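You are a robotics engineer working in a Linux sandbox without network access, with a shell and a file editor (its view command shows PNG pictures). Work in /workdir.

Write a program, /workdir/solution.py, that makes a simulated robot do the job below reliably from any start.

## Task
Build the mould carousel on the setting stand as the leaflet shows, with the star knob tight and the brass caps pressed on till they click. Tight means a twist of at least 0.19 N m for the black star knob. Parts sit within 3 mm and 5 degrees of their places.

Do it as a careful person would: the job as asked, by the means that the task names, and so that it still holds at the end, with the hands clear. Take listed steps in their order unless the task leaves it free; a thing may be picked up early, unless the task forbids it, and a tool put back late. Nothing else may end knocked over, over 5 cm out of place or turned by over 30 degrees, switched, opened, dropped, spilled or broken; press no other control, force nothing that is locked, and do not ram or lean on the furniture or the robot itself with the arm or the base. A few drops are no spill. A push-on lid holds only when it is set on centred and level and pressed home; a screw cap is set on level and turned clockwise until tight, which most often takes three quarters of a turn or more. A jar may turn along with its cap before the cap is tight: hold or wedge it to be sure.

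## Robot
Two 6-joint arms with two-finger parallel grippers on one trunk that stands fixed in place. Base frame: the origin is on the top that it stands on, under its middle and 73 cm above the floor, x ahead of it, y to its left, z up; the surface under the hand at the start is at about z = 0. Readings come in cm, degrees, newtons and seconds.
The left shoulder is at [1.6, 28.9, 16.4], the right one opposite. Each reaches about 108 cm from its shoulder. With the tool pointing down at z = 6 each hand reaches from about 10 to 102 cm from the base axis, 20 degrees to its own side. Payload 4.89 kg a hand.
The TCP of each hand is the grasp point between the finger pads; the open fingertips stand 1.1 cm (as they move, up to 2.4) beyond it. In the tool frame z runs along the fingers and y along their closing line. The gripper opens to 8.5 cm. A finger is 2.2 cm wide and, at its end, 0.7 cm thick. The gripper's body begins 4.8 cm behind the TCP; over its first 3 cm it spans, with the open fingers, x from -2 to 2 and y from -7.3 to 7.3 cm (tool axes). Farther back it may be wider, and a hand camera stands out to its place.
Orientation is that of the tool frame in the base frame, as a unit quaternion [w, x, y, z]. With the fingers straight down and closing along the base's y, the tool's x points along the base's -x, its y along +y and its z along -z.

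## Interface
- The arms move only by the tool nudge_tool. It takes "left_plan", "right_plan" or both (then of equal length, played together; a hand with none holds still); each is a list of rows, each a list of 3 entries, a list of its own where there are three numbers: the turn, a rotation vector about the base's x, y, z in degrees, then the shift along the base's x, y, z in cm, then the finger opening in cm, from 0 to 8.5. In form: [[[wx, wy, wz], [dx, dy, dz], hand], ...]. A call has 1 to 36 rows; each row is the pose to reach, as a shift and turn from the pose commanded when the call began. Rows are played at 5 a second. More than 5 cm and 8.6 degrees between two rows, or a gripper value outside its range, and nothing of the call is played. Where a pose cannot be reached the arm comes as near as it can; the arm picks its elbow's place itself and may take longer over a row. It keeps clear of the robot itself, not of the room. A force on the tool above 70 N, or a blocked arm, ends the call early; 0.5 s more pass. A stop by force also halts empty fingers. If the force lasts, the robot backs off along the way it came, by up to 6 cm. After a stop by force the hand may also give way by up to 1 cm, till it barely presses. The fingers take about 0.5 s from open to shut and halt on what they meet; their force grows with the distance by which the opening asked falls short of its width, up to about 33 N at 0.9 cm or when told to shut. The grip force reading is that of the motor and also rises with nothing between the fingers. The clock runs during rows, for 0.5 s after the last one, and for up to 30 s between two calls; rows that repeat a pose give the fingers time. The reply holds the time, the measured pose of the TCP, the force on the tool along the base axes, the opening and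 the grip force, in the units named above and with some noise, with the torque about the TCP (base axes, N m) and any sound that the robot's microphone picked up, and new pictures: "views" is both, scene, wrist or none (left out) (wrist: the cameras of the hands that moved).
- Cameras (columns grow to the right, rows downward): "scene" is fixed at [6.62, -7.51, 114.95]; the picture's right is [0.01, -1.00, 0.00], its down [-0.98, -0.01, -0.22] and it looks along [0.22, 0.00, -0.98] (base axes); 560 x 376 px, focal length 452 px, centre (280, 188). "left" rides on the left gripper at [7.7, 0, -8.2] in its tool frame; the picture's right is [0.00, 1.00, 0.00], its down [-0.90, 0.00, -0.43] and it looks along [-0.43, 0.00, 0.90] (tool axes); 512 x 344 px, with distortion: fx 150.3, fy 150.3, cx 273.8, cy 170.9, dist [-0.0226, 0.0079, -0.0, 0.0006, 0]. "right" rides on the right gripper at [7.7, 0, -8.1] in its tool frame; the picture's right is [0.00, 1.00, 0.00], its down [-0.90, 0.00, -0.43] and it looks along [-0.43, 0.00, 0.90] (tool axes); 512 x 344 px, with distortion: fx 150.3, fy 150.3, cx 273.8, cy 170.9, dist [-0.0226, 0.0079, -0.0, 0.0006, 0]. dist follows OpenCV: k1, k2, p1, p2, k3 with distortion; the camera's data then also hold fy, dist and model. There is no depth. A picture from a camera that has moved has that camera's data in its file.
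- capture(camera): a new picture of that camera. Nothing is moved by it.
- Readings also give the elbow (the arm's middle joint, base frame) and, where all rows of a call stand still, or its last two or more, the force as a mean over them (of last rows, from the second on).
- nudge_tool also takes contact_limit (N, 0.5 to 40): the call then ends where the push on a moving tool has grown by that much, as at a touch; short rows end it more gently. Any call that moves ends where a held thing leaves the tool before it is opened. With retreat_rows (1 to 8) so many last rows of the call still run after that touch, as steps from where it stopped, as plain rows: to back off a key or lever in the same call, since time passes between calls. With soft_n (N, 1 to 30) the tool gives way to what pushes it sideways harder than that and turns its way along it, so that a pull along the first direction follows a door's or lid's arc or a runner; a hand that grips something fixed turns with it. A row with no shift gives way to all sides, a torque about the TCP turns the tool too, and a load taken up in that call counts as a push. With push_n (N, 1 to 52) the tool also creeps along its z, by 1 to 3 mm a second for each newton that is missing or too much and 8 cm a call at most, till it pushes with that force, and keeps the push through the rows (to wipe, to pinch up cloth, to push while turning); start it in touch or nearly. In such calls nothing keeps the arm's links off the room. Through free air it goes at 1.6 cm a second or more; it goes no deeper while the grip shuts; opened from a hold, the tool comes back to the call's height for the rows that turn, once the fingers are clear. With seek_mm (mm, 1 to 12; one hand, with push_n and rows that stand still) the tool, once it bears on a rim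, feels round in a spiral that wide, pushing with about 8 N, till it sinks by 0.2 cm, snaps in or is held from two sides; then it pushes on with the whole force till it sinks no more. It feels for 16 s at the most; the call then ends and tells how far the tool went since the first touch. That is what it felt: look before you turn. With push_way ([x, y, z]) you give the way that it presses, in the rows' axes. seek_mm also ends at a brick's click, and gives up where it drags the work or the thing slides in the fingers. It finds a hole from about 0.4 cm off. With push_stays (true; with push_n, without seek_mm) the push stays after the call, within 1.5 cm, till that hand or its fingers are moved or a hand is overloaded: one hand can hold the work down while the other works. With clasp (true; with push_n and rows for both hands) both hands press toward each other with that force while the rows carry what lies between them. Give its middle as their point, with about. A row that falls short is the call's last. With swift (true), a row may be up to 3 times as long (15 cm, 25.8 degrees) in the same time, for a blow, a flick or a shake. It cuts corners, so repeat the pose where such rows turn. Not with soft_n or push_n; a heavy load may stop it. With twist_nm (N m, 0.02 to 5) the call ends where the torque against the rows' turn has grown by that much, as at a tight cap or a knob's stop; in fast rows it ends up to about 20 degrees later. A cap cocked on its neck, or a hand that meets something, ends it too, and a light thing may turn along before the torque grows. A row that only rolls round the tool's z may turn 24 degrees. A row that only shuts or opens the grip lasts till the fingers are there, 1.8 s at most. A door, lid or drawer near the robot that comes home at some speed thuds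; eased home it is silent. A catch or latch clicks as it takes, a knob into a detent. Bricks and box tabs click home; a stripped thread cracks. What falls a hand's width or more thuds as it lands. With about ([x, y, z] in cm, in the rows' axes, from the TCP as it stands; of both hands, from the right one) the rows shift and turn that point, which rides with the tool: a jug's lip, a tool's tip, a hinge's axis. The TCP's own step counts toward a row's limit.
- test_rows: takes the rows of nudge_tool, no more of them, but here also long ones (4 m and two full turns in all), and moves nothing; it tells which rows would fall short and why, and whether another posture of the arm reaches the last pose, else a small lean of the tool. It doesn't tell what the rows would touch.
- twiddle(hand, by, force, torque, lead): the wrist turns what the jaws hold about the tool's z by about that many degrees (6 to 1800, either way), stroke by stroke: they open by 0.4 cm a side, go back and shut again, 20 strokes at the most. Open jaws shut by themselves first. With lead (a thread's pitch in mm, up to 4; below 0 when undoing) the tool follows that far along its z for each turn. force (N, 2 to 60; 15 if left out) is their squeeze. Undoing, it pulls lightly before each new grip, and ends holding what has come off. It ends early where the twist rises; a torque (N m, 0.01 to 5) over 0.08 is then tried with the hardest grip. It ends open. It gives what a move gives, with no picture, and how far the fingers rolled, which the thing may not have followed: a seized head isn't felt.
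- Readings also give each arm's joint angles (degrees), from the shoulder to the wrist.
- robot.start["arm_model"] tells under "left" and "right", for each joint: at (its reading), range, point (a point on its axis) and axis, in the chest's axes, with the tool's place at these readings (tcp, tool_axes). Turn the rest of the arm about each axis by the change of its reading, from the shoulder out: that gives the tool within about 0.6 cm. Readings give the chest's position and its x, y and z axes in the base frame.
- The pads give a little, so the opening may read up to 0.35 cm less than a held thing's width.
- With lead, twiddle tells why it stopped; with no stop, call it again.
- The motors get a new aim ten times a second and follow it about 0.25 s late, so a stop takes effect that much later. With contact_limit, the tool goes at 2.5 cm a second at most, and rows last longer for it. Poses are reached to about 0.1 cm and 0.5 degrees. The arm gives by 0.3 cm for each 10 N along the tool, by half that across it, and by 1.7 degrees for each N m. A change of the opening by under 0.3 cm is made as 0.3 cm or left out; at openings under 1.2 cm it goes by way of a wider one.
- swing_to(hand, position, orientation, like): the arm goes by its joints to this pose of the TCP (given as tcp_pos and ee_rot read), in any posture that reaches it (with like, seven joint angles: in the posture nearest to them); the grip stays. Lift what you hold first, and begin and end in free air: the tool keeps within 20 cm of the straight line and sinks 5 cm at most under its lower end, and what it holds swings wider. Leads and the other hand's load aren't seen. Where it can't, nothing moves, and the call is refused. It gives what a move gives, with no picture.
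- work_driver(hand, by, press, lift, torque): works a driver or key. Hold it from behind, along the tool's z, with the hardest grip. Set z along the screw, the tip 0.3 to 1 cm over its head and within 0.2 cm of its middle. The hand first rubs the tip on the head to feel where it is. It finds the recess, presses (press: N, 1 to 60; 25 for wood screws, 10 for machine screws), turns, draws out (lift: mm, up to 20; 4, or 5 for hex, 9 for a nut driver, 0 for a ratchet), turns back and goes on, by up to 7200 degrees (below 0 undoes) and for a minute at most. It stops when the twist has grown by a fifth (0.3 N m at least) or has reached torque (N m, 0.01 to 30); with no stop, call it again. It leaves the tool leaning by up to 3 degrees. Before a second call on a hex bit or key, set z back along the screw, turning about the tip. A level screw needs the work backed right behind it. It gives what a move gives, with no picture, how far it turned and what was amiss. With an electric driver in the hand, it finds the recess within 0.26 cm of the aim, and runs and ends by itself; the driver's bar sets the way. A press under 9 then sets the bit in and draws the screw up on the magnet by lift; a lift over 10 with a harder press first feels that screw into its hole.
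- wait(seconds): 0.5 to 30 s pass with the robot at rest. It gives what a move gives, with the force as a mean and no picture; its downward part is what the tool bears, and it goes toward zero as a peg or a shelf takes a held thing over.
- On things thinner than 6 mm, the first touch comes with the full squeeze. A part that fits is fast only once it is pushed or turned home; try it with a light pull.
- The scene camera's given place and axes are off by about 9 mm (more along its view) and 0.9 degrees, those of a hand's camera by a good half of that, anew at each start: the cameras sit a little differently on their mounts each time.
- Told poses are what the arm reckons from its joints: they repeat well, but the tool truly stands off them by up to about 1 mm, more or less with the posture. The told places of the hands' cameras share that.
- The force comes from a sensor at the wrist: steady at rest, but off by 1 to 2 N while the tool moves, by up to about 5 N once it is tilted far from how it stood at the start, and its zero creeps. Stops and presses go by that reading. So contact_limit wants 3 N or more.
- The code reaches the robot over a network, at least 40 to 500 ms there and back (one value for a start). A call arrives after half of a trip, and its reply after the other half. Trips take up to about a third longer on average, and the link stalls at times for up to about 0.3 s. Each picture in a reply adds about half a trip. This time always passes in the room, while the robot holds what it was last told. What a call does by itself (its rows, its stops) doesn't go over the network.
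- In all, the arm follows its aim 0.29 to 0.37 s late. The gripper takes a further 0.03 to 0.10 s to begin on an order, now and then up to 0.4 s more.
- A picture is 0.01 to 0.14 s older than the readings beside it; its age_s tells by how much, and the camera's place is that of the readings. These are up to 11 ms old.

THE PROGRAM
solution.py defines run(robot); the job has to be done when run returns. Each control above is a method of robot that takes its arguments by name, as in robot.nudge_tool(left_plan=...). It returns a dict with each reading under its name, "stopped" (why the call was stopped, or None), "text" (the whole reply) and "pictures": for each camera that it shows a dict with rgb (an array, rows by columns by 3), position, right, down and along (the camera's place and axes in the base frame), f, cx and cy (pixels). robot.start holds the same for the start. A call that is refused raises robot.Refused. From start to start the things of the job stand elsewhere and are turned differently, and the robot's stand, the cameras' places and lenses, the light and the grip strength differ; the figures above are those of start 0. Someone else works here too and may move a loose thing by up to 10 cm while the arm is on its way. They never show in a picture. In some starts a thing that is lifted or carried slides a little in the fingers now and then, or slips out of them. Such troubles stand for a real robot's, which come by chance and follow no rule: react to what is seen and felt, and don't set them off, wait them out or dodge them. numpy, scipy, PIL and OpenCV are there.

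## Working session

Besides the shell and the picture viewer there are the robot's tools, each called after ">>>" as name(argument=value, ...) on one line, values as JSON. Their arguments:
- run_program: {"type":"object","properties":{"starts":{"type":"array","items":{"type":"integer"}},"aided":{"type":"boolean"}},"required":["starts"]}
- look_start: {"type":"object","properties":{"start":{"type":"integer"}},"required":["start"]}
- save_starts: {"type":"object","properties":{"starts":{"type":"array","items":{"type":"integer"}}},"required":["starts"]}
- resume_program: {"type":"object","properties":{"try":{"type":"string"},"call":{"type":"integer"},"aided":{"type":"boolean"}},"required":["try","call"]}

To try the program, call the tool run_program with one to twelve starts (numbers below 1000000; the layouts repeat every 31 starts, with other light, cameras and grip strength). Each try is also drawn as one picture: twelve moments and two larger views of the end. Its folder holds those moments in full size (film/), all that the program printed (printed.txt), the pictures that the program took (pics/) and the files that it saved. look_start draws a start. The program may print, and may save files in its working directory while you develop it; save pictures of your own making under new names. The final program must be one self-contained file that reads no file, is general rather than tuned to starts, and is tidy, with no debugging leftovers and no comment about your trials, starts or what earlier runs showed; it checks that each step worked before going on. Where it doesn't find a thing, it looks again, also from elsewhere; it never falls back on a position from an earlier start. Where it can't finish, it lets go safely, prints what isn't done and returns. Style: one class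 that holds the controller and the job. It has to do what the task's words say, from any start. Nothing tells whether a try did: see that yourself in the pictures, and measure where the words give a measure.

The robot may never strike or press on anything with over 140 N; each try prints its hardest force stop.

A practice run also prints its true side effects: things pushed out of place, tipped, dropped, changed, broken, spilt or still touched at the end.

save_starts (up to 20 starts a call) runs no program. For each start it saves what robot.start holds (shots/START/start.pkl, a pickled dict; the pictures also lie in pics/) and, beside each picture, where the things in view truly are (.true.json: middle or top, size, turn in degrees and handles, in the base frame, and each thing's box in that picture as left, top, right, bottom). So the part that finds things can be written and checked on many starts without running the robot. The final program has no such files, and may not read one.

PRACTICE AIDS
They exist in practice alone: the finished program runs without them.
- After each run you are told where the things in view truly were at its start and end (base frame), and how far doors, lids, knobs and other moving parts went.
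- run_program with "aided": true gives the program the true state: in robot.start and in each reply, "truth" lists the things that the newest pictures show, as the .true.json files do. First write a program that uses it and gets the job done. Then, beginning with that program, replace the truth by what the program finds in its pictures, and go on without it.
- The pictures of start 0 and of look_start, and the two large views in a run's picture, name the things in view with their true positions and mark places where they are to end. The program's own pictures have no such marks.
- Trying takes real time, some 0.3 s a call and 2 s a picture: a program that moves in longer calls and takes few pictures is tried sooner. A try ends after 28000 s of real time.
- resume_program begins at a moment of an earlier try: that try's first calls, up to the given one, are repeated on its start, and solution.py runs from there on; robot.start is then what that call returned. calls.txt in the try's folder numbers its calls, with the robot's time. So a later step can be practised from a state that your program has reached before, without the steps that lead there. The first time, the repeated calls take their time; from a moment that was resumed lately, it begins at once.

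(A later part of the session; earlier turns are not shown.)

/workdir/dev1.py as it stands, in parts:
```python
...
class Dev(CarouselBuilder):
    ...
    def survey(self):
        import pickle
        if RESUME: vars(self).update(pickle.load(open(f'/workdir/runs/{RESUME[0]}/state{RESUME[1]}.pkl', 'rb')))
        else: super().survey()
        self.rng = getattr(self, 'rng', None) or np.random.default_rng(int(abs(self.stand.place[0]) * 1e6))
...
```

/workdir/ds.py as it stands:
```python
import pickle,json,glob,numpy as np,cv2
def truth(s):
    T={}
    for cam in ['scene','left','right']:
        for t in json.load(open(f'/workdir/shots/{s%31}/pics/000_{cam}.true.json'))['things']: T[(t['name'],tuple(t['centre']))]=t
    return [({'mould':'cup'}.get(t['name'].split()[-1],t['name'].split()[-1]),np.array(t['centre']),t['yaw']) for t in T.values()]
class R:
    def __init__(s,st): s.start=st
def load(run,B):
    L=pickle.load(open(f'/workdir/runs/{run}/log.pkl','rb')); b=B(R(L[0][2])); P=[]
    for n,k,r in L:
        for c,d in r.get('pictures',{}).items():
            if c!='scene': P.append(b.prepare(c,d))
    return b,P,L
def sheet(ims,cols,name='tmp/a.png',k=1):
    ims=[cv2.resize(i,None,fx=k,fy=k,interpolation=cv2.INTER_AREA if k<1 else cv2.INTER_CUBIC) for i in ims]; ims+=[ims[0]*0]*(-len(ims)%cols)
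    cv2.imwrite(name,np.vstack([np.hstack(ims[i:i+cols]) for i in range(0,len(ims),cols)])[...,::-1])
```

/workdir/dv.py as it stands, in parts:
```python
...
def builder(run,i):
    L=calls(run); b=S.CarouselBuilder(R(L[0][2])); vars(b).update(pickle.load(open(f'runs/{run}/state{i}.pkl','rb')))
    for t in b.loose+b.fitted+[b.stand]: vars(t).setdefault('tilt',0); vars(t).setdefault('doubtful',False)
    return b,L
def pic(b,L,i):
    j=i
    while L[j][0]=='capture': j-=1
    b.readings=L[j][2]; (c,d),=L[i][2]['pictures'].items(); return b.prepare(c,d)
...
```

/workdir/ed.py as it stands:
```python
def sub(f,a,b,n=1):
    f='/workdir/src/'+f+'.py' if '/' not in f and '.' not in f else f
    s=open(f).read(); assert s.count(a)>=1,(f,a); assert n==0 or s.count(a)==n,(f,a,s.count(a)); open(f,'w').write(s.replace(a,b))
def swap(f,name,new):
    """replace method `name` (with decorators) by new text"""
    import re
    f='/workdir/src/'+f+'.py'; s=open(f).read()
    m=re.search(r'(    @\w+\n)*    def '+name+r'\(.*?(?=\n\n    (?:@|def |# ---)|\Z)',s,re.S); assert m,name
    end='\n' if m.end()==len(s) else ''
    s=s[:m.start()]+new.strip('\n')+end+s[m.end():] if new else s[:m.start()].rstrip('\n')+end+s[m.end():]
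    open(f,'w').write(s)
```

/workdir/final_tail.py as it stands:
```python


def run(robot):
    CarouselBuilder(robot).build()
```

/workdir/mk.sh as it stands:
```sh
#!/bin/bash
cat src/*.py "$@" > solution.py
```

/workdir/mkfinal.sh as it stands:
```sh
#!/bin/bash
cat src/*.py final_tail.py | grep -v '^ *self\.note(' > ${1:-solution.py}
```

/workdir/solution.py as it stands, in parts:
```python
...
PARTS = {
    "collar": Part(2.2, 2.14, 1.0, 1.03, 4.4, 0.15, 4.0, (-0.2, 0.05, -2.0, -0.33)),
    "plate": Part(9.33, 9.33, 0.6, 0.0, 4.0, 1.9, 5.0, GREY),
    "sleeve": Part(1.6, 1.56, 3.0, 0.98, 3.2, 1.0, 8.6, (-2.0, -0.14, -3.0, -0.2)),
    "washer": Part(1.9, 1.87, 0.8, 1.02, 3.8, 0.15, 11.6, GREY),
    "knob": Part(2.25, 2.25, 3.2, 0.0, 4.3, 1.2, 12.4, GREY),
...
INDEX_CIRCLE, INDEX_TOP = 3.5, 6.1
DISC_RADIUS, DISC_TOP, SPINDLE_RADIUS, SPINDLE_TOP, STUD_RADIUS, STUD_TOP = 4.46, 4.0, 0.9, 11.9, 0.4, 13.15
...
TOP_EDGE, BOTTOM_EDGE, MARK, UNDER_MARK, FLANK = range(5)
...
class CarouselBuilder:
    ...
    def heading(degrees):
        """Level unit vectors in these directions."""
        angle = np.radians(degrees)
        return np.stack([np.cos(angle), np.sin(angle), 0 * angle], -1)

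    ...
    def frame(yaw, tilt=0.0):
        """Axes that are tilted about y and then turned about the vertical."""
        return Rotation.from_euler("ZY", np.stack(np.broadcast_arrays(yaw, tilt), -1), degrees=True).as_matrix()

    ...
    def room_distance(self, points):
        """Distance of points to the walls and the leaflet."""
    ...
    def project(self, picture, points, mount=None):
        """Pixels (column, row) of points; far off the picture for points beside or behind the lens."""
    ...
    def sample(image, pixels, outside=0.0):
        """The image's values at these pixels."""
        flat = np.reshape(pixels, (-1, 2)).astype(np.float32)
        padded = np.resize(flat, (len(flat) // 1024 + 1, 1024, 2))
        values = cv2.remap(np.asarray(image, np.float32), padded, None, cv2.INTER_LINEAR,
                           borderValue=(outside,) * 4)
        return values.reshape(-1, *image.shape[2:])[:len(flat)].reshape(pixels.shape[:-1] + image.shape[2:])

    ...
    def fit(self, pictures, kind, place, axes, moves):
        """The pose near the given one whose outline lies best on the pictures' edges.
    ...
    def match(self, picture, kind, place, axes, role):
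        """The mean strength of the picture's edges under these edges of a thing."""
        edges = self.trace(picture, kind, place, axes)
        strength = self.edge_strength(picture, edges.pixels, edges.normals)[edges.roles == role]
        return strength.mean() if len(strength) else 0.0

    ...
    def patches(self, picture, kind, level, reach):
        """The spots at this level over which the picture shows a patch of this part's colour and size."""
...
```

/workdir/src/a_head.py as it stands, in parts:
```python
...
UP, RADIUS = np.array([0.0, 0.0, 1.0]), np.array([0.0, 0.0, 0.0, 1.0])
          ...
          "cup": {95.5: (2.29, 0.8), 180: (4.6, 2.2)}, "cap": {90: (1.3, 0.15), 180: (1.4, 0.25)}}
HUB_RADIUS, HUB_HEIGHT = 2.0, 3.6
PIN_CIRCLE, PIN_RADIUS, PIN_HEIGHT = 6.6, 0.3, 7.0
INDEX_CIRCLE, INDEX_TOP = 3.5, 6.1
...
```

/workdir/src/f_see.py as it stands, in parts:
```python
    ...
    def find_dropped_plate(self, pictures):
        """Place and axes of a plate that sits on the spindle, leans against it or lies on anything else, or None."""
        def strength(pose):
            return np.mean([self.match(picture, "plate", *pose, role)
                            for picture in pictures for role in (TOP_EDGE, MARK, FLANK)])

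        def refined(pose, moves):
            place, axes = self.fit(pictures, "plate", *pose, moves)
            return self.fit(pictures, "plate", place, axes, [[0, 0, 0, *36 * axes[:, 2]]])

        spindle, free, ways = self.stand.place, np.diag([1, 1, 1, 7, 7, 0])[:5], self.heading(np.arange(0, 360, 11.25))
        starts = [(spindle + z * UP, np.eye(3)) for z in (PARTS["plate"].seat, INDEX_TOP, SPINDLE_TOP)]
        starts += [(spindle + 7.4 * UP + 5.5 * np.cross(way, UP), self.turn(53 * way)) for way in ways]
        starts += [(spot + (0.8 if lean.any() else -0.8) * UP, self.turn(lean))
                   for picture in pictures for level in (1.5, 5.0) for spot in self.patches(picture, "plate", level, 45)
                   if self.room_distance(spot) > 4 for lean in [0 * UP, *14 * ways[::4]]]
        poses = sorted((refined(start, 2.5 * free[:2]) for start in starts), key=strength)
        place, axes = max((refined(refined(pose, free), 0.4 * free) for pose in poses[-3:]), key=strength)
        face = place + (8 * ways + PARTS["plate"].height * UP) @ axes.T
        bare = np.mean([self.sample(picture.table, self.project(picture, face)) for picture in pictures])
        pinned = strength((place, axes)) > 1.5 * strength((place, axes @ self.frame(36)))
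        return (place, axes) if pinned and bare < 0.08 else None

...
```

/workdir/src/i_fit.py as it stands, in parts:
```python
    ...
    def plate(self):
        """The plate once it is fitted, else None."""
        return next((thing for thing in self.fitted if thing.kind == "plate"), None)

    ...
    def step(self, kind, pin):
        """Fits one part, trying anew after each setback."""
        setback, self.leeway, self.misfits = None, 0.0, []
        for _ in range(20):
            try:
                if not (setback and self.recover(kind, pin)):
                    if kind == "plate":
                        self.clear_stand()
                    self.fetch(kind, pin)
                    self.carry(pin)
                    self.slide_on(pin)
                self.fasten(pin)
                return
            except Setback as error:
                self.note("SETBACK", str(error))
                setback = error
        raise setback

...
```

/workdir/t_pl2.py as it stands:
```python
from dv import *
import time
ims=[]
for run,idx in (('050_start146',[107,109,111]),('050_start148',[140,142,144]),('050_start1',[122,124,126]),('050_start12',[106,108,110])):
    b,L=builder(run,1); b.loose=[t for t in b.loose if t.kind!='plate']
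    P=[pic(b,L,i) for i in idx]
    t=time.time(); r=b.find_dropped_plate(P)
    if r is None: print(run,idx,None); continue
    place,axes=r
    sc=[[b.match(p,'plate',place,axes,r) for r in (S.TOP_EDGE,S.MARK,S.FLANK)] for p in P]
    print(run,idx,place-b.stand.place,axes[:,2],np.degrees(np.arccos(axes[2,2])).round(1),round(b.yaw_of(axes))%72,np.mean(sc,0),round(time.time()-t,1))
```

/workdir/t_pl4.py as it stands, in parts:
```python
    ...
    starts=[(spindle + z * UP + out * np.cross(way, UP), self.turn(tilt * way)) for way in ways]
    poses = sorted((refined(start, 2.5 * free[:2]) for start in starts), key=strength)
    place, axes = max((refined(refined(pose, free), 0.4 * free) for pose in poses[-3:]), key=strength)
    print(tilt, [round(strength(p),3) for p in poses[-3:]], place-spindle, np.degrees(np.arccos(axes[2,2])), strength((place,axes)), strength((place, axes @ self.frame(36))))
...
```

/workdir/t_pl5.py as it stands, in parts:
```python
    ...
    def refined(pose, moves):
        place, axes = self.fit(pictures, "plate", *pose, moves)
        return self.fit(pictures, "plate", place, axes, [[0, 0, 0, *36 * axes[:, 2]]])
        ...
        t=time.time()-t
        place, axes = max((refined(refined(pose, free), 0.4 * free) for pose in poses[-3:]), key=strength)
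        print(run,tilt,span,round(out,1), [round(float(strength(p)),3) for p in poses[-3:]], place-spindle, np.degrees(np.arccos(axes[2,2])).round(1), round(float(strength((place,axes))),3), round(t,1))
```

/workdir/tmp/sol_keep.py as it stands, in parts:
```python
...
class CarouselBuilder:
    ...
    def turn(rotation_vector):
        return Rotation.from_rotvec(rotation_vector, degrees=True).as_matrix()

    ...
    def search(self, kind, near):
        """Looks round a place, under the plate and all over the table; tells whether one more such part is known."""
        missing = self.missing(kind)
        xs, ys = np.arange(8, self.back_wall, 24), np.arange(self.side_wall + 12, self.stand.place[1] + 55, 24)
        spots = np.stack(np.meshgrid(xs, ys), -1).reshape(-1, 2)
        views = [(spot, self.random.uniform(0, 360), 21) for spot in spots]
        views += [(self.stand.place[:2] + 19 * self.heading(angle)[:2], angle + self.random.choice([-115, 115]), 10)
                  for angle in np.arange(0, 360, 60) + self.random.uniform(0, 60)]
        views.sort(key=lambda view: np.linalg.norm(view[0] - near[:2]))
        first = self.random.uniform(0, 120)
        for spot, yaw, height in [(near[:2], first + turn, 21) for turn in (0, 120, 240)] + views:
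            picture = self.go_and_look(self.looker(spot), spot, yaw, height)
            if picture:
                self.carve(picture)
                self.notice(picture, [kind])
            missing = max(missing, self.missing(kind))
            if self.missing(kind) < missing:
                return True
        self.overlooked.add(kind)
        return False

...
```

```bash
cd /workdir && cat > tmp/p.py <<'EOF'
import sys; sys.path.insert(0,'/workdir')
from ed import *
sub('f_see','''        starts += [(spindle + 7.4 * UP + 5.5 * np.cross(way, UP), self.turn(53 * way)) for way in ways]
''','')
sub('f_see','''        poses = sorted((refined(start, 2.5 * free[:2]) for start in starts), key=strength)
''','''        leaning = [(spindle + height * UP + out * np.cross(way, UP), self.turn(tilt * way))
                   for way in ways for tilt, out, height in PLATE_LEANS]
        poses = sorted([refined(start, 2.5 * free[:2]) for start in starts]
                       + [refined(start, 1.2 * free[:2]) for start in leaning], key=strength)
''')
sub('a_head','''HUB_RADIUS, HUB_HEIGHT = 2.0, 3.6
''','''# How a fallen plate may lean on the spindle's tip: its tilt, and its middle's distance from the spindle and height.
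PLATE_LEANS = ((53, 4.7, 7.5), (61, 3.2, 8.2))
HUB_RADIUS, HUB_HEIGHT = 2.0, 3.6
''')
sub('g_world','''                  for angle in np.arange(0, 360, 60) + self.random.uniform(0, 60)]
''','''                  for angle in np.arange(0, 360, 60) + self.random.uniform(0, 60) if self.plate()]
''')
sub('i_fit','''        except Setback as error:
            undone''','''        except Exception as error:
            undone''')
EOF
python3 tmp/p.py && ./mkfinal.sh && cat >> t_pl2.py <<'EOF'
for run,idx in (('051_start1',(150,152,154)),('051_start3',(98,100,102))):
    b,L=builder(run,1); b.loose=[t for t in b.loose if t.kind!='plate']
    P=[pic(b,L,i) for i in idx]
    t=time.time(); r=b.find_dropped_plate(P)
    print(run, None if r is None else (r[0]-b.stand.place, np.degrees(np.arccos(r[1][2,2])).round(1)), round(time.time()-t,1))
EOF
python3 t_pl2.py; cat dev1.py
```

```text
050_start146 [107, 109, 111] [1.43 4.81 7.3 ] [0.28 0.74 0.61] 52.4 17 [0.3  0.39 0.36] 30.8
050_start148 [140, 142, 144] [-1.53  3.5   7.94] [-0.29  0.79  0.54] 57.5 9 [0.23 0.39 0.37] 31.7
050_start1 [122, 124, 126] [-3.95  5.42  6.51] [-0.47  0.54  0.69] 46.1 64 [0.2  0.39 0.36] 29.9
050_start12 [106, 108, 110] [1.05 4.71 7.4 ] [0.18 0.78 0.61] 52.7 57 [0.22 0.32 0.33] 33.0
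051_start1 None 32.6
051_start3 (array([-2.25,  3.9 ,  7.49]), np.float64(55.2)) 32.1

    def note(self, *a):
        self.robot.log.append(('note', a, {}))

class Dev(CarouselBuilder):
    armed = due = False
    def keep(self, i):
        import pickle
        pickle.dump({k: v for k, v in vars(self).items() if k not in ('robot', 'readings')}, open(f'state{i}.pkl', 'wb'))
        self.robot.log.append(('step', (i, STEPS[min(i, 19)], sum(n not in ('note', 'step', 'start') for n, _, _ in self.robot.log)), {}))
    def survey(self):
        import pickle
        if RESUME: vars(self).update(pickle.load(open(f'/workdir/runs/{RESUME[0]}/state{RESUME[1]}.pkl', 'rb')))
        else: super().survey()
        self.rng = getattr(self, 'rng', None) or np.random.default_rng(int(abs(self.stand.place[0]) * 1e6))
    def step(self, kind, pin):
        i = STEPS.index((kind, pin))
        if i < len(self.fitted) or i >= LAST: return
        self.keep(i); self.due = self.rng.uniform() < RATE * (2 if i < 5 else 1)
        super().step(kind, pin)
        if i == LAST - 1: self.keep(LAST)
    def hover(self, pin):
        self.armed, self.due = self.due, False
        super().hover(pin)
    def play(self, hand, rows, **o):
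        if not (self.armed and self.held and self.held.hand == hand): return super().play(hand, rows, **o)
        self.armed = False
        k = int(self.rng.uniform(LO, HI) * len(rows)); w = self.opening[hand]
        plan = [[list(map(float, t)), list(map(float, s)), w + 2.8 * (i >= k - 1)] for i, (t, s) in enumerate(rows[:k + 2])]
        self.readings = self.robot.nudge_tool(**{hand + '_plan': plan}, views='none')
        self.readings = self.robot.nudge_tool(**{hand + '_plan': [[[0, 0, 0], [0, 0, 0], w]] * 2}, views='none')
        self.note('STAGED', self.held.thing.kind, self.foot() - self.stand.place)
        raise Setback('staged drop')
def run(robot):
    import traceback
    robot = _Log(robot)
    try: Dev(robot).build()
    except Exception: print(traceback.format_exc()[-600:])
    finally: robot.save()
RESUME = None
LAST = 20
RATE, LO, HI = 0.0, 0.15, 0.95
```

```bash
cd /workdir && cat src/c_kin.py src/d_move.py src/e_pic.py
```

```text
    # ------------------------------------------------------------------ geometry

    @staticmethod
    def turn(rotation_vector):
        return Rotation.from_rotvec(rotation_vector, degrees=True).as_matrix()

    @staticmethod
    def turn_between(before, after):
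        return Rotation.from_matrix(after @ before.T).as_rotvec(degrees=True)

    @staticmethod
    def heading(degrees):
        """Level unit vectors in these directions."""
        angle = np.radians(degrees)
        return np.stack([np.cos(angle), np.sin(angle), 0 * angle], -1)

    @staticmethod
    def frame(yaw, tilt=0.0):
        """Axes that are tilted about y and then turned about the vertical."""
        return Rotation.from_euler("ZY", np.stack(np.broadcast_arrays(yaw, tilt), -1), degrees=True).as_matrix()

    @staticmethod
    def yaw_of(axes):
        return np.degrees(np.arctan2(-axes[0, 1], axes[1, 1]))

    @classmethod
    def tool(cls, yaw, pitch=0.0):
        """Tool axes: fingers down, the camera looking toward yaw, leant about the closing line."""
        return cls.frame(yaw, pitch) * [-1, 1, -1]

    @staticmethod
    def posture(kind, tilt):
        """The heights of a part's foot, and of the fingertips that take it, when it rests at this tilt."""
        return FALLEN[kind][tilt] if tilt else (0.0, PARTS[kind].hold)

    @classmethod
    def middle(cls, thing):
        """The spot under the middle of a thing, on what it rests on."""
        return thing.place - cls.foot_for(thing.kind, 0.0, thing.yaw, thing.tilt)

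    @classmethod
    def foot_for(cls, kind, spot, yaw, tilt):
        """Where the foot of a part is that rests at this yaw and tilt with its middle over spot."""
        lever = PARTS[kind].height / 2 * cls.frame(yaw, tilt)[..., 2] * [1, 1, 0]
        return spot + cls.posture(kind, tilt)[0] * UP - lever

    @staticmethod
    def extent(thing):
        """Radius and height of an upright cylinder round a thing's middle that covers it."""
        part = PARTS[thing.kind]
        if 0 < thing.tilt < 180:
            return np.hypot(part.foot, part.height / 2) - 0.2, 2 * part.foot
        return part.foot, part.height

    @staticmethod
    def fingertip(opening):
        """How far the fingertips stand beyond the TCP at this opening."""
        return np.sqrt(5.75 ** 2 - (opening / 2 - 0.55) ** 2) - 3.3

    @staticmethod
    def arm_shape(hand, joints):
        """TCP, tool axes and covering spheres (x, y, z, r) of an arm for rows of joint angles."""
        pan, lift, elbow_bend, pitch, yaw, roll = np.atleast_2d(joints).T[..., None]
        ahead = np.hstack([np.cos(pan), np.sin(pan), 0 * pan])
        inward = np.cross(UP, ahead)

        def leaning(angle):
            return np.sin(angle) * ahead + np.cos(angle) * UP

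        shoulder = SHOULDER + 0 * ahead
        elbow = shoulder + UPPER_ARM * leaning(lift)
        wrist = elbow + FOREARM * leaning(lift + elbow_bend)
        droop = lift + elbow_bend - pitch
        link = leaning(droop + np.pi / 2)
        z = np.cos(yaw) * inward - np.sin(yaw) * leaning(droop)
        x = -np.cos(roll) * link - np.sin(roll) * np.cross(z, link)
        knee = wrist + WRIST_OFFSET * inward
        head = knee + WRIST_LINK * link
        capsules = [(shoulder - 11.4 * UP, shoulder, 6.3, 1),
                    (shoulder - 7 * UP, shoulder + 2 * UP, 6.2, 3),
                    (shoulder + 7 * inward, shoulder + 15.8 * inward, 6.2, 3),
                    (shoulder + 13.8 * inward, elbow + 13.8 * inward, 5.3, 11),
                    (elbow + 2.7 * inward, elbow + 14.7 * inward, 5.8, 3),
                    (elbow + 0.7 * inward, wrist + 0.7 * inward, 4.3, 11),
                    (wrist + 1.3 * inward + leaning(lift + elbow_bend), wrist, 7.0, 1),
                    (knee - 1.2 * link, knee, 5.2, 1),
                    (wrist - 1.3 * inward, wrist + 12.7 * inward, 4.4, 4),
                    (knee - link, head + link, 4.4, 4),
                    (head - 2 * z, head + 11 * z, 4.4, 5)]
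        centres = np.concatenate([a[:, None] + np.linspace(0, 1, n)[:, None] * (b - a)[:, None]
                                  for a, b, _, n in capsules], 1) * MIRROR[hand]
        radii = np.concatenate([[r] * n for _, _, r, n in capsules])
        spheres = np.dstack([centres, np.broadcast_to(radii, centres.shape[:2])])
        tcp, x, z = (v * MIRROR[hand] for v in (head + TOOL_LENGTH * z, x, z))
        return tcp, np.stack([x, np.cross(z, x), z], 2), spheres

    @staticmethod
    def joints_for(hand, tcp, axes):
        """Joint angles for rows of poses; a row is NaN where the pose is out of reach."""
        x, z = (np.reshape(axes, (-1, 3, 3))[:, :, k] * MIRROR[hand] for k in (0, 2))
        head = np.atleast_2d(tcp) * MIRROR[hand] - TOOL_LENGTH * z - SHOULDER

        def dot(a, b):
            return (a * b).sum(1)

        with np.errstate(invalid="ignore"):
            pan = np.arctan2(head[:, 1], head[:, 0]) - np.arcsin(WRIST_OFFSET / np.hypot(*head.T[:2]))
            ahead = np.stack([np.cos(pan), np.sin(pan), 0 * pan], 1)
            yaw = np.arccos(dot(z, np.cross(UP, ahead)))
            droop = np.arctan2(-dot(z, ahead), -z[:, 2])
            link = np.cos(droop)[:, None] * ahead - np.sin(droop)[:, None] * UP
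            out, high = dot(head - WRIST_LINK * link, ahead), (head - WRIST_LINK * link)[:, 2]
            bend = np.arccos((out ** 2 + high ** 2 - UPPER_ARM ** 2 - FOREARM ** 2)
                             / (2 * UPPER_ARM * FOREARM))
            lift = np.arctan2(out, high) - np.arctan2(FOREARM * np.sin(bend),
                                                      UPPER_ARM + FOREARM * np.cos(bend))
            roll = np.arctan2(-dot(x, np.cross(z, link)), -dot(x, link))
        joints = np.stack([pan, lift, bend, lift + bend - droop, yaw, roll], 1)
        joints[~((joints > JOINT_RANGE[:, 0]) & (joints < JOINT_RANGE[:, 1])).all(1)] = np.nan
        return joints

    @classmethod
    def hand_spheres(cls, opening):
        """Spheres (x, y, z, r) in the tool frame that cover the gripper and its camera."""
        tip, half = cls.fingertip(opening), opening / 2
        side = [(x, half + 0.38, tip - h, 0.45) for x in (-0.7, 0, 0.7) for h in (0.4, 1.1, 1.8)]
        side += [(x, half + y, tip - h, r) for x in (-0.55, 0.55)
                 for y, h, r in ((0.7, 2.7, 0.85), (1.1, 3.8, 1.0), (2.2, 5.1, 1.1))]
        side += [(0, 5.6, -6.6, 1.7), (0, 5.6, -8.8, 1.7), (0, half / 2 + 1.2, -6.2, 2.0)]
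        middle = [(0, 0, -6.8, 2.0), (0, 0, -10.2, 4.0), (8.2, 0, -9.3, 3.1), (5, 0, -12.5, 2.3)]
        return np.vstack([side, np.array(side) * [1, -1, 1, 1], middle])

    # ------------------------------------------------------------------ keeping clear

    def room_distance(self, points):
        """Distance of points to the walls and the leaflet."""
        distance = np.minimum(self.back_wall - points[..., 0], points[..., 1] - self.side_wall)
        if self.leaflet is None:
            return distance
        local = (points - self.leaflet.place) @ self.turn(self.leaflet.yaw * UP)
        slope = np.radians(LEAFLET_SLOPE)
        before = local[..., 2] * np.cos(slope) - local[..., 0] * np.sin(slope)
        above = local[..., 2] - LEAFLET_LENGTH * np.sin(slope)
        beside = np.abs(local[..., 1]) - LEAFLET_WIDTH / 2
        return np.minimum(distance, self.distance_outside(np.maximum(before, above), beside) + 0.3)

    @staticmethod
    def distance_outside(*beyond):
        """Distance to a body, from how far points lie beyond its bounds in ways that stand square to each other."""
        beyond = np.stack(beyond, -1)
        return np.linalg.norm(np.maximum(beyond, 0), axis=-1) + np.minimum(beyond.max(-1), 0)

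    def foot_distance(self, points):
        """Distance of points to the stand's square foot."""
        x, y, z = np.moveaxis((points - self.stand.place) @ self.frame(self.stand.yaw), -1, 0)
        half = PARTS["stand"].top
        return self.distance_outside(np.abs(x) - half, np.abs(y) - half, z - PARTS["stand"].height)

    def things_distance(self, points, ignore=()):
        """Distance of points to what stands on the table; before the survey, to all it might be."""
        if self.clutter is None:
            return points[..., 2] - UNSURVEYED_HEIGHT
        distance = np.minimum(self.clutter.query(points, distance_upper_bound=14)[0], 14)
        distance = np.minimum(distance - 0.7 - 0.1 * np.clip(points[..., 2], 0, 13), self.foot_distance(points))
        for post in self.posts(ignore):
            distance = np.minimum(distance, self.post_distance(points, *post))
        return distance

    def post_distance(self, points, x, y, radius, bottom, top):
        return self.distance_outside(np.hypot(points[..., 0] - x, points[..., 1] - y) - radius,
                                     np.maximum(points[..., 2] - top, bottom - points[..., 2]))

    def clearance(self, hand, joints, opening, ignore=(), load=None, other=PARKED, floor=-9.0):
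        """Room to spare, beyond the least margins, for rows of joint angles (-99: out of reach).

        The fingers and their load have to stay over floor, the bulkier links over the table.
        """
        joints = np.atleast_2d(joints)
        if len(joints) > 100:
            return np.concatenate([self.clearance(hand, some, opening, ignore, load, other, floor)
                                   for some in np.array_split(joints, len(joints) // 50)])
        result = np.full(len(joints), -99.0)
        reached = np.isfinite(joints).all(1)
        if not reached.any():
            return result
        tcp, axes, arm = self.arm_shape(hand, joints[reached])

        def placed(spheres, origin, frame):
            centres = origin[:, None] + np.einsum("nij,kj->nki", frame, spheres[:, :3])
            return np.dstack([centres, np.broadcast_to(spheres[:, 3], centres.shape[:2])])

        def apart(a, b):
            between = np.sqrt(sum((a[:, :, None, k] - b[:, None, :, k]) ** 2 for k in range(3)))
            return (between - a[:, :, None, 3] - b[:, None, :, 3]).min((1, 2))

        shape = self.hand_spheres(opening)
        gripper = placed(shape if load is None else np.vstack([shape, load]), tcp, axes)
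        other_tcp, other_axes, other_arm = self.arm_shape(self.other(hand), other)
        neighbour = np.hstack([other_arm, placed(self.hand_spheres(8.5), other_tcp, other_axes)])
        moving, outer, front = (np.hstack([arm[:, first:], gripper]) for first in (4, 18, 28))
        solid = gripper[:, :len(shape)]
        bulky = np.hstack([arm[:, 21:], solid[:, shape[:, 3] > 1]])
        guarded = np.hstack([arm[:, 38:], solid + HAND_GAPS[:, None] * RADIUS])
        result[reached] = np.min([
            (self.room_distance(moving[..., :3]) - moving[..., 3]).min(1) - WALL_MARGIN,
            (self.things_distance(outer[..., :3], ignore) - outer[..., 3]).min(1) - THING_MARGIN,
            (bulky[..., 2] - bulky[..., 3]).min(1) - THING_MARGIN,
            (gripper[..., 2] - gripper[..., 3]).min(1) - floor,
            apart(moving, neighbour) - ROBOT_MARGIN + self.leeway,
            apart(front, MAST[None]) - ROBOT_MARGIN + self.leeway,
            apart(arm[:, 4:28], MAST[None]) - ELBOW_MARGIN,
            *(apart(guarded, links[:, :18] + LINK_GAPS[:, None] * RADIUS) + self.leeway for links in (arm, other_arm)),
            3 * (np.hypot(*(tcp - TOOL_LENGTH * axes[:, :, 2] - SHOULDER * MIRROR[hand]).T[:2]) - WRIST_OFFSET - 0.4),
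            apart(gripper, arm[:, :18]) - FOREARM_MARGIN,
            apart(solid, arm[:, 21:32]) - FOREARM_MARGIN], 0)
        return result

    def waypoints(self, hand, start, goal):
        """Joint angles that a way may lead through: over its ends, round the stand and some in between."""
        tcp, axes, _ = self.arm_shape(hand, [start, goal])
        nodes = []
        for k in (0, 1):
            spread = self.random.normal(0, 1, (40, 3)) * self.random.uniform(2, 14, (40, 1))
            spread[:, 2] = np.abs(spread[:, 2])
            spread = np.vstack([np.outer([2, 5, 9, 14, 20, 30], UP), spread])
            nodes.append(self.joints_for(hand, tcp[k] + spread, axes[k]))
        if self.held is not None:
            round_stand = self.stand.place + CLEAR_RADIUS * self.heading(np.arange(0, 360, 30.0)) + tcp[1, 2] * UP
            nodes.append(self.joints_for(hand, round_stand, axes[1]))
        between = start + self.random.uniform(0, 1, (30, 1)) * (goal - start)
        between[:, :3] += self.random.normal(0, 0.35, (30, 3))
        between[:, 3] = between[:, 1] + between[:, 2]
        inside = ((between > JOINT_RANGE[:, 0]) & (between < JOINT_RANGE[:, 1])).all(1)
        return np.vstack([start, goal, *nodes, between[inside]])

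    def route(self, hand, goal):
        """Joint waypoints of a free way to the goal, by a lazily checked roadmap; loads go round the carousel."""
        start, load = self.joints(hand), self.load_spheres(hand)

        def room(joints):
            return self.clearance(hand, joints, self.opening[hand], load=load,
                                  other=self.joints(self.other(hand)), floor=1.0)

        nodes = self.waypoints(hand, start, goal)
        spare = np.minimum(room(nodes), TRAVEL_MARGIN)
        keep = (spare > min(spare[:2].min(), TRAVEL_MARGIN - 0.01)) | (np.arange(len(nodes)) < 2)
        nodes, spare = nodes[keep], spare[keep]
        places = self.arm_shape(hand, nodes)[0]
        lengths = np.linalg.norm(places[:, None] - places, axis=2)
        strides = lengths + 3 + np.linalg.norm((nodes[:, None] - nodes) * JOINT_LEVERS, axis=2)
        cost = strides.copy()
        if load is not None and self.plate():
            ways = np.linspace(places[:, None, :2], places[:, :2], 20) - self.stand.place[:2]
            cost += 6 * lengths * (np.linalg.norm(ways, axis=-1) < PARTS["plate"].foot + 2).mean(0)
        checked = set()
        for _ in range(400):
            before = shortest_path(cost, indices=0, return_predecessors=True)[1]
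            if before[1] < 0:
                break
            way = [1]
            while way[-1]:
                way.append(before[way[-1]])
            for a, b in zip(way, way[1:]):
                if (a, b) in checked:
                    continue
                share = np.linspace(0, 1, int(strides[a, b] / 2) + 4)
                gone = lengths[a, b] * share
                need = np.minimum(np.minimum(spare[a] + 0.2 * gone, spare[b] + 0.2 * gone[::-1]),
                                  TRAVEL_MARGIN if min(a, b) > 1 else max(spare[a], spare[b]))
                if (room(nodes[a] + share[:, None] * (nodes[b] - nodes[a])) < need - 0.25).any():
                    cost[a, b] = cost[b, a] = np.inf
                    break
                checked.add((a, b))
            else:
                return nodes[way[::-1]]
        return self.cramped_route(hand, nodes[:2], room)

    def cramped_route(self, hand, ends, room):
        """Joint waypoints of a way through a cramped place, by two random trees that grow toward each other."""
        spare = room(ends)

        def free_steps(a, b):
            steps = np.linspace(a, b, int(np.linalg.norm((b - a) * JOINT_LEVERS) / 0.6) + 2)[1:]
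            away = np.linalg.norm((steps[:, None] - ends) * JOINT_LEVERS, axis=2)
            need = np.minimum((spare + 0.05 * away).min(1), 0.6) - 0.25
            for first in range(0, len(steps), 12):
                tight = np.flatnonzero(room(steps[first:first + 12]) < need[first:first + 12])
                if len(tight):
                    return steps[:first + tight[0]], False
            return steps, True

        def grow(tree, target):
            way = min(tree, key=lambda one: np.linalg.norm((one[-1] - target) * JOINT_LEVERS))
            steps, arrived = free_steps(way[-1], target)
            if len(steps):
                tree.append(way + [steps[-1 if arrived else len(steps) // 2]])
            return arrived

        trees = [[[end]] for end in ends]
        for turn in range(3000):
            tree, other = trees[turn % 2], trees[1 - turn % 2]
            stray = self.random.normal(0, self.random.uniform(0.1, 0.8), 6) * (self.random.uniform(0, 1, 6) < 0.6)
            grow(tree, np.clip(tree[self.random.integers(len(tree))][-1] + stray, *JOINT_RANGE.T))
            if grow(other, tree[-1][-1]):
                way, short = trees[0][-1] + trees[1][-1][::-1], [ends[0]]
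                while len(way) > 1:
                    way = way[next((k for k in range(len(way) - 1, 1, -1) if free_steps(way[0], way[k])[1]), 1):]
                    short.append(way[0])
                return np.array(short)
        raise Setback(f"no free way for the {hand} arm")

    # ------------------------------------------------------------------ moving

    @staticmethod
    def other(hand):
        return HANDS[1 - HANDS.index(hand)]

    def pose(self, hand):
        w, x, y, z = self.readings[hand + "_ee_rot"]
        return np.array(self.readings[hand + "_tcp_pos"]), Rotation.from_quat([x, y, z, w]).as_matrix()

    def joints(self, hand):
        return np.radians(np.delete(self.readings[hand + "_joint angles"], 2))

    def play(self, hand, rows, **options):
        """Plays rows of (turn, shift) with the hand's present opening."""
        plan = [[[float(v) for v in turn], [float(v) for v in shift], float(self.opening[hand])]
                for turn, shift in rows]
        try:
            self.readings = self.robot.nudge_tool(**{hand + "_plan": plan}, views="none", **options)
        except self.robot.Refused as refusal:
            raise Setback(f"a move was refused: {refusal}") from refusal
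        self.clicked |= self.readings.get("heard") == "snap"
        return self.readings

    def slide(self, hand, shift, turn=(0, 0, 0), step=4.0, rest=1, **options):
        """Moves straight by this shift and turn, in rows no longer than step."""
        count = int(np.ceil(max(np.linalg.norm(shift) / step, np.linalg.norm(turn) / 8, 1)))
        count = min(count, 36 - rest)
        shares = np.minimum(np.arange(1, count + rest + 1) / count, 1)
        return self.play(hand, [(np.multiply(turn, s), np.multiply(shift, s)) for s in shares], **options)

    def lower(self, hand, depth, force=5):
        """Goes down by this depth, slowest at both ends; tells whether this force was met."""
        shares = (1 - np.cos(np.linspace(0, np.pi, int(np.clip(10 + 2.5 * depth, 6, 35))))) / 2
        rows = [((0, 0, 0), -depth * share * UP) for share in [*shares[1:], 1]]
        return bool(self.play(hand, rows, contact_limit=force)["stopped"])

    def go(self, hand, tcp, axes, within=0.25, step=4.0):
        """Moves straight to a pose near by and corrects until it is reached."""
        for _ in range(4):
            now, now_axes = self.pose(hand)
            shift, turn = tcp - now, self.turn_between(now_axes, axes)
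            if np.linalg.norm(shift) < within and np.linalg.norm(turn) < 0.2 + 3 * within:
                return
            if self.slide(hand, shift, turn, step)["stopped"]:
                raise Setback(self.readings["stopped"])
        if np.linalg.norm(tcp - self.pose(hand)[0]) > 0.3:
            raise Setback(f"the {hand} hand fell short of its pose")

    def follow(self, hand, waypoints):
        """Drives along joint waypoints, more gently with a load, in as few calls as the row limits allow."""
        poses, step = [], 4.4 if self.held is None else 2.6
        for a, b in zip(waypoints, waypoints[1:]):
            tcp, axes, _ = self.arm_shape(hand, np.linspace(a, b, 30))
            stride = np.linalg.norm(np.diff(tcp, axis=0), axis=1).max() / step
            swing = max(np.linalg.norm(self.turn_between(*pair)) for pair in zip(axes, axes[1:])) / 7.8
            count = int(29 * max(stride, swing)) + 1
            shares = np.minimum(np.arange(1, count + 2) / count, 1)
            poses += zip(*self.arm_shape(hand, a + shares[:, None] * (b - a))[:2])
        while poses:
            now, now_axes = self.pose(hand)
            rows = []
            while poses and len(rows) < 36 and (not rows or np.linalg.norm(rows[-1][0]) < 150):
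                tcp, axes = poses.pop(0)
                rows.append((self.turn_between(now_axes, axes), tcp - now))
            if self.play(hand, rows)["stopped"]:
                raise Setback(self.readings["stopped"])
            now, now_axes = self.pose(hand)
            if np.linalg.norm(tcp - now) > 0.55 or np.linalg.norm(self.turn_between(now_axes, axes)) > 2:
                raise Setback(f"the {hand} arm fell short on its way")

    def parked(self, hand):
        return np.abs(self.joints(hand) - PARKED)[:5].max() < 0.05

    def park(self, hand):
        if not self.parked(hand):
            self.follow(hand, self.route(hand, np.append(PARKED[:5], self.joints(hand)[5] / 2)))

    def travel(self, hand, tcp, axes):
        """Goes to a pose by a free way, with the other arm parked."""
        goal = self.joints_for(hand, tcp, axes)[0]
        if not np.isfinite(goal).all():
            raise Setback(f"a pose is out of the {hand} arm's reach")
        self.park(self.other(hand))
        self.follow(hand, self.route(hand, goal))

    def push(self, hand, force, **options):
        """Creeps along the fingers till the tool pushes with this force."""
        return self.play(hand, [((0, 0, 0), (0, 0, 0))] * (3 if options else 12), push_n=force, **options)

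    def set_fingers(self, hand, opening):
        self.opening[hand] = float(np.clip(opening, 0, 8.5))
        self.slide(hand, (0, 0, 0))

    def go_and_look(self, hand, target, yaw, height):
        """A picture from over a spot, as near to the wanted view as the camera can get, or None."""
        yaws = yaw + np.arange(-180, 180, 20.0)
        offsets = np.vstack([np.zeros(3)] + [r * self.heading(np.arange(0, 360, 45.0)) for r in (5, 10, 17, 26)])
        yaws, offsets = np.repeat(yaws, len(offsets)), np.tile(offsets, (len(yaws), 1))
        slope = (LENS[0] - (offsets * self.heading(yaws)).sum(1)) / (height - LENS[2])
        out_of_view = (slope < -0.33) | (slope > 0.55)
        order = np.argsort(np.linalg.norm(offsets, axis=1) + 0.15 * np.abs(yaws - yaw) + 12 * out_of_view)
        places = np.append(target[:2], height) + offsets
        for some in np.array_split(order, 12):
            joints = self.joints_for(hand, places[some], self.tool(yaws[some]))
            free = some[self.clearance(hand, joints, self.opening[hand]) > 1]
            if len(free):
                with suppress(Setback):
                    self.travel(hand, places[free[0]], self.tool(yaws[free[0]]))
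                    return self.take_picture(hand)
                break
        return None

    # ------------------------------------------------------------------ pictures

    def take_picture(self, hand):
        return self.prepare(hand, self.robot.capture(camera=hand)["pictures"][hand])

    def prepare(self, camera, data):
        """Wraps a picture with its lens data and its colours measured against the table's."""
        left, _, right = np.linalg.svd(np.stack([data["right"], data["down"], data["along"]], 1))
        picture = SimpleNamespace(
            camera=camera, rgb=data["rgb"], told_place=np.array(data["position"], float),
            told_axes=left @ right, focal=np.array([data["f"], data.get("fy", data["f"])]),
            centre=np.array([data["cx"], data["cy"]]) - 0.5, dist=np.array(data.get("dist", np.zeros(5)), float))
        level = np.log(cv2.GaussianBlur(picture.rgb.astype(np.float32), (0, 0), 1.0) + 4)
        green, blue = level[..., 1] - (level[..., 0] + level[..., 2]) / 2, level[..., 2] - level[..., 0]
        lit = level[..., 1] > np.log(28)
        if camera not in self.table_tint:
            counts, greens, blues = np.histogram2d(green[lit], blue[lit], (60, 70), ((-0.2, 0.4), (-0.5, 0.9)))
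            counts = ndimage.gaussian_filter(counts, 1)
            peaks = np.argwhere((counts == ndimage.maximum_filter(counts, 5)) & (counts > 6e-4 * lit.sum()))
            self.table_tint[camera] = greens[peaks[-1, 0]] + 0.005, blues[peaks[-1, 1]] + 0.01
        picture.green, picture.blue = green - self.table_tint[camera][0], blue - self.table_tint[camera][1]
        picture.table = ((np.abs(picture.green) < 0.055) & (np.abs(picture.blue) < 0.11)
                         & (level[..., 1] > np.log(18)))
        picture.tone = np.sqrt(cv2.GaussianBlur(picture.rgb.astype(np.float32), (0, 0), 0.5) + 1)
        picture.clear = self.past_fingers(picture, self.readings[camera + "_gripper_width"])
        return picture

    def past_fingers(self, picture, opening):
        """The pixels that the gripper does not cover."""
        clear = np.pad(np.ones(np.subtract(picture.rgb.shape[:2], 6), bool), 3)
        tip, half = self.fingertip(opening), opening / 2
        blocks = [(1.3, half - 0.2, half + 1.3, tip + 0.3, tip - 3.8),
                  (1.6, half + 0.3, half + 3.4, tip - 3.3, -6), (2.0, 0, 7.3, -4.0, -6)]
        lean = self.turn([0, -25.5, 0]) @ [[0, -1, 0], [1, 0, 0], [0, 0, 1]]
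        in_tool_frame = SimpleNamespace(**{**vars(picture), "told_place": LENS, "told_axes": lean})
        for deep, inner, outer, front, back in blocks:
            for side in (-1, 1):
                clear &= ~self.covered(in_tool_frame, np.array(
                    [[x, side * y, z] for x in (-deep, deep) for y in (inner, outer) for z in (front, back)]))
        return clear

    def covered(self, picture, corners):
        """The pixels that a convex body with these corners covers."""
        pixels = self.project(picture, corners)
        hull = cv2.convexHull(pixels[pixels[:, 0] > -999].astype(np.int32))
        return cv2.fillConvexPoly(np.zeros(picture.rgb.shape[:2], np.uint8), hull, 1) > 0

    def camera_pose(self, picture, mount=None):
        mount = self.mount[picture.camera] if mount is None else mount
        return picture.told_place + picture.told_axes @ mount[:3], picture.told_axes @ self.turn(mount[3:])

    def project(self, picture, points, mount=None):
        """Pixels (column, row) of points; far off the picture for points beside or behind the lens."""
        place, axes = self.camera_pose(picture, mount)
        local = (points - place) @ axes
        depth = np.maximum(local[..., 2], 0.3 * np.linalg.norm(local, axis=-1) + 1e-6)
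        x, y = local[..., 0] / depth, local[..., 1] / depth
        k1, k2, p1, p2, k3 = picture.dist
        r2 = x * x + y * y
        gain = 1 + r2 * (k1 + r2 * (k2 + r2 * k3))
        bent = np.stack([x * gain + 2 * p1 * x * y + p2 * (r2 + 2 * x * x),
                         y * gain + 2 * p2 * x * y + p1 * (r2 + 2 * y * y)], -1)
        return np.where((depth == local[..., 2])[..., None], bent * picture.focal + picture.centre, -999)

    def back_project(self, picture, pixels, height):
        """The points at this height that these pixels show."""
        place, axes = self.camera_pose(picture)
        flat = ((np.reshape(pixels, (-1, 1, 2)) - picture.centre) / picture.focal).astype(float)
        flat = cv2.undistortPoints(flat, np.eye(3), picture.dist)[:, 0]
        rays = np.column_stack([flat, np.ones(len(flat))]) @ axes.T
        return place + rays * (height - place[2]) / np.minimum(rays[:, 2:], -1e-3)

    @staticmethod
    def sample(image, pixels, outside=0.0):
        """The image's values at these pixels."""
        flat = np.reshape(pixels, (-1, 2)).astype(np.float32)
        padded = np.resize(flat, (len(flat) // 1024 + 1, 1024, 2))
        values = cv2.remap(np.asarray(image, np.float32), padded, None, cv2.INTER_LINEAR,
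                           borderValue=(outside,) * 4)
        return values.reshape(-1, *image.shape[2:])[:len(flat)].reshape(pixels.shape[:-1] + image.shape[2:])

    def find_walls(self, pictures):
        """The walls stand at the far and the right edge of the table."""
        xs, ys = np.arange(0, 110, 0.25), np.arange(-130, 20, 0.25)
        ground = np.stack(np.broadcast_arrays(xs[:, None], ys, 0), -1)
        seen = np.zeros(ground.shape[:2], bool)
        for picture in pictures:
            table = ndimage.binary_opening(picture.table, np.ones((5, 5)))
            place = self.camera_pose(picture)[0]
            near = np.linalg.norm(ground[..., :2] - place[:2], axis=-1) < 1.3 * place[2]
            seen |= near & (self.sample(table, self.project(picture, ground)) > 0.5)
        regions = ndimage.label(seen)[0]
        seen = regions == 1 + np.bincount(regions.ravel())[1:].argmax()
        self.back_wall = xs[np.flatnonzero(seen.sum(1) > 30)[-1]]
        self.side_wall = ys[np.flatnonzero(seen.sum(0) > 60)[0]]
```

```bash
cd /workdir && cat > t_pl6.py <<'EOF'
from dv import *
import time,sys
from solution import *
for run,idx in (('051_start1',(150,152,154)),):
    b,L=builder(run,1); b.loose=[t for t in b.loose if t.kind!='plate']
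    pictures=P=[pic(b,L,i) for i in idx]
    self=b
    def strength(pose):
        return np.mean([self.match(picture, "plate", *pose, role) for picture in pictures for role in (TOP_EDGE, MARK, FLANK)])
    def refined(pose, moves):
        place, axes = self.fit(pictures, "plate", *pose, moves)
        return self.fit(pictures, "plate", place, axes, [[0, 0, 0, *36 * axes[:, 2]]])
    spindle, free, ways = self.stand.place, np.diag([1, 1, 1, 7, 7, 0])[:5], self.heading(np.arange(0, 360, 11.25))
    starts = [(spindle + z * UP, np.eye(3)) for z in (PARTS["plate"].seat, INDEX_TOP, SPINDLE_TOP)]
    starts += [(spot + (0.8 if lean.any() else -0.8) * UP, self.turn(lean))
                   for picture in pictures for level in (1.5, 5.0) for spot in self.patches(picture, "plate", level, 45)
                   if self.room_distance(spot) > 4 for lean in [0 * UP, *14 * ways[::4]]]
    leaning = [(spindle + height * UP + out * np.cross(way, UP), self.turn(tilt * way)) for way in ways for tilt, out, height in PLATE_LEANS]
    print(len(starts))
    poses = sorted([refined(start, 2.5 * free[:2]) for start in starts]+ [refined(start, 1.2 * free[:2]) for start in leaning], key=strength)
    for p in poses[-6:]:
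        place,axes=refined(refined(p, free), 0.4 * free)
        face = place + (8 * ways + PARTS["plate"].height * UP) @ axes.T
        bare = [self.sample(picture.table, self.project(picture, face)).mean() for picture in pictures]
        print(round(float(strength(p)),3), p[0]-spindle, np.degrees(np.arccos(p[1][2,2])).round(1),'->', place-spindle, np.degrees(np.arccos(axes[2,2])).round(1), strength((place,axes)), strength((place, axes @ self.frame(36))), bare)
EOF
time python3 t_pl6.py
```

```text
111
0.172 [1.79 4.53 2.3 ] 14.0 -> [1.81 4.44 2.11] 10.3 0.17504443 0.13967177 [np.float32(0.4064331), np.float32(0.375), np.float32(0.4845581)]
0.172 [1.79 4.53 2.3 ] 14.0 -> [1.78 4.44 2.14] 11.0 0.1752487 0.1408321 [np.float32(0.40625), np.float32(0.375), np.float32(0.4897461)]
0.175 [-34.02   5.05   5.8 ] 14.0 -> [-34.19   4.94   5.62] 16.2 0.16828994949658713 0.11442208952373928 [np.float32(0.1875), np.float32(0.0), np.float32(0.17297363)]
0.177 [-0.8   2.84  8.2 ] 61.0 -> [-0.11  1.58  7.36] 68.9 0.26125208 0.21553689 [np.float32(0.0), np.float32(0.0), np.float32(0.39508057)]
0.182 [-0.79  3.73  7.5 ] 53.0 -> [-0.24  3.44  8.48] 58.1 0.23554312 0.1456245 [np.float32(0.2421875), np.float32(0.16015625), np.float32(0.3302002)]
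0.184 [0.12 4.11 7.5 ] 53.0 -> [0.02 3.   8.09] 64.0 0.24555367 0.1424507 [np.float32(0.0), np.float32(0.07128906), np.float32(0.19921875)]
real	0m47.153s
user	0m46.208s
sys	0m1.555s
```

```bash
cd /workdir && cat > tmp/p.py <<'EOF'
import sys; sys.path.insert(0,'/workdir')
from ed import *
sub('f_see','''        place, axes = max((refined(refined(pose, free), 0.4 * free) for pose in poses[-3:]), key=strength)
        face = place + (8 * ways + PARTS["plate"].height * UP) @ axes.T
        bare = np.mean([self.sample(picture.table, self.project(picture, face)) for picture in pictures])
        pinned = strength((place, axes)) > 1.5 * strength((place, axes @ self.frame(36)))
        return (place, axes) if pinned and bare < 0.08 else None
''','''        poses = [refined(refined(refined(pose, free), 0.6 * free), 0.4 * free) for pose in poses[-3:]]
        return max(filter(believable, poses), key=strength, default=None)
''')
sub('f_see','''        spindle, free, ways = self.stand.place, np.diag''','''        def believable(pose):
            place, axes = pose
            face = place + (8 * ways + PARTS["plate"].height * UP) @ axes.T
            bare = [self.sample(picture.table, self.project(picture, face)).mean() for picture in pictures]
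            return np.median(bare) < 0.08 and strength(pose) > 1.5 * strength((place, axes @ self.frame(36)))

        spindle, free, ways = self.stand.place, np.diag''')
EOF
python3 tmp/p.py && ./mkfinal.sh && python3 t_pl2.py; cat t_pl3.py
```

```text
050_start146 [107, 109, 111] [1.43 4.81 7.3 ] [0.28 0.74 0.61] 52.3 17 [0.3  0.39 0.36] 40.1
050_start148 [140, 142, 144] [-1.54  3.51  7.87] [-0.29  0.79  0.54] 57.5 10 [0.24 0.38 0.38] 39.5
050_start1 [122, 124, 126] [-3.97  5.37  6.57] [-0.48  0.54  0.69] 46.5 63 [0.21 0.39 0.37] 40.5
050_start12 [106, 108, 110] [1.05 4.71 7.4 ] [0.18 0.77 0.61] 52.6 57 [0.22 0.32 0.33] 42.4
051_start1 (array([0.02, 3.  , 8.08]), np.float64(64.0)) 39.9
051_start3 (array([-2.23,  3.88,  7.44]), np.float64(55.3)) 42.1
from dv import *
from multiprocessing import Pool
UP=S.UP
def job(a):
    run,idx=a
    b,L=builder(run,1); self=b
    P=pictures=[pic(b,L,i) for i in idx]
    def m(pose,role): return np.mean([self.match(p,'plate',*pose,role) for p in P])
    def strength(pose):
        return np.mean([m(pose,r) for r in (S.TOP_EDGE, S.MARK, S.FLANK)])
    def refined(pose, moves):
        place, axes = self.fit(pictures, "plate", *pose, moves)
        return self.fit(pictures, "plate", place, axes, [[0, 0, 0, *36 * axes[:, 2]]])
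    free, ways = np.diag([1, 1, 1, 7, 7, 0])[:5], self.heading(np.arange(0, 360, 45.0))
    starts = [(self.stand.place + z * UP, np.eye(3)) for z in (5, 6.1, 11.9)]
    starts += [(b.stand.place+7.4*UP+5.5*np.cross(w,UP),b.turn(53*w)) for w in self.heading(np.arange(0,360,10.))]
    starts += [(spot + (0.8 if lean.any() else -0.8) * UP, self.turn(lean))
                   for picture in pictures for level in (1.5, 5.0) for spot in self.patches(picture, "plate", level, 45)
                   if self.room_distance(spot) > 4 for lean in [0 * UP, *14 * ways]]
    poses=sorted((refined(s,2.5*free[:2]) for s in starts),key=strength)
    pose=max((refined(refined(pose, free), 0.4 * free) for pose in poses[-3:]), key=strength)
    far=[q for q in poses if np.linalg.norm(q[0]-pose[0])>6]
    false=max((refined(refined(pose, free), 0.4 * free) for pose in far[-3:]), key=strength)
    out=run
    for q in (pose,false):
        t=(q[0],q[1]@b.frame(36))
        face=q[0]+(0.6*UP+8*b.heading(np.arange(0,360,10.)))@q[1].T
        tab=np.mean([b.sample(p.table,b.project(p,face)).mean() for p in P])
        out+=f" | {q[0]-b.stand.place} {np.degrees(np.arccos(q[1][2,2])):.0f} {np.array([m(q,r) for r in (0,2,4)])} s={strength(q):.2f} turned={strength(t):.2f} table={tab:.2f}"
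    return out
jobs=[('050_start146',[107,109,111]),('050_start148',[140,142,144]),('050_start1',[122,124,126]),('050_start12',[106,108,110]),('043_start148',[157,160,162]),('043_start154',[135,137,140]),('043_start154',[142,145,148]),('043_start146',[123,126,128])]
with Pool(4) as p: print('\n'.join(p.map(job,jobs)))
```

```bash
cd /workdir && ls runs/051_start1 && tail -5 runs/051_start1/solution.py 2>/dev/null; cat dev_tail.py | head -40
```

```text
calls.txt
film
film.png
log.pkl
pics
printed.txt
solution.py
state0.pkl
state1.pkl
state2.pkl
        def call(**k):
            r = f(**k); s.log.append((n, k, r)); return r
        return call
    def save(s):
        import pickle; pickle.dump(s.log, open('log.pkl', 'wb'))

class _Log:
    def __init__(s, robot):
        s._r = robot; s.start = robot.start; s.Refused = robot.Refused; s.log = [('start', {}, robot.start)]
    def __getattr__(s, n):
        f = getattr(s._r, n)
        def call(**k):
            r = f(**k); s.log.append((n, k, r)); return r
        return call
    def save(s):
        import pickle; pickle.dump(s.log, open('log.pkl', 'wb'))
```

```bash
cd /workdir && diff <(sed -n '/^class Dev/,$p' runs/051_start1/solution.py) <(cat dev1.py dev_tail.py | sed -n '/^class Dev/,$p')
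```

```text
15c15
<         self.keep(i); self.due = kind == "plate"
---
>         self.keep(i); self.due = self.rng.uniform() < RATE * (2 if i < 5 else 1)
24c24
<         k = min(int(self.rng.uniform(LO, HI) * len(rows)), len(rows)); w = self.opening[hand]
---
>         k = int(self.rng.uniform(LO, HI) * len(rows)); w = self.opening[hand]
37,38c37,38
< LAST = 2
< RATE, LO, HI = 0, 0.4, 1.1
---
> LAST = 20
> RATE, LO, HI = 0.0, 0.15, 0.95
```

```bash
cd /workdir && ./mk.sh dev1.py dev_tail.py && sed -i 's/self.due = self.rng.uniform() < RATE \* (2 if i < 5 else 1)/self.due = kind == "plate"/; s/k = int(self.rng.uniform(LO, HI) \* len(rows));/k = min(int(self.rng.uniform(LO, HI) * len(rows)), len(rows));/; s/^LAST = 20/LAST = 2/; s/^RATE, LO, HI = .*/RATE, LO, HI = 0, 0.4, 1.1/' solution.py && diff <(sed -n '/^class Dev/,$p' runs/051_start1/solution.py) <(sed -n '/^class Dev/,$p' solution.py) && echo same
```

```text
same
```

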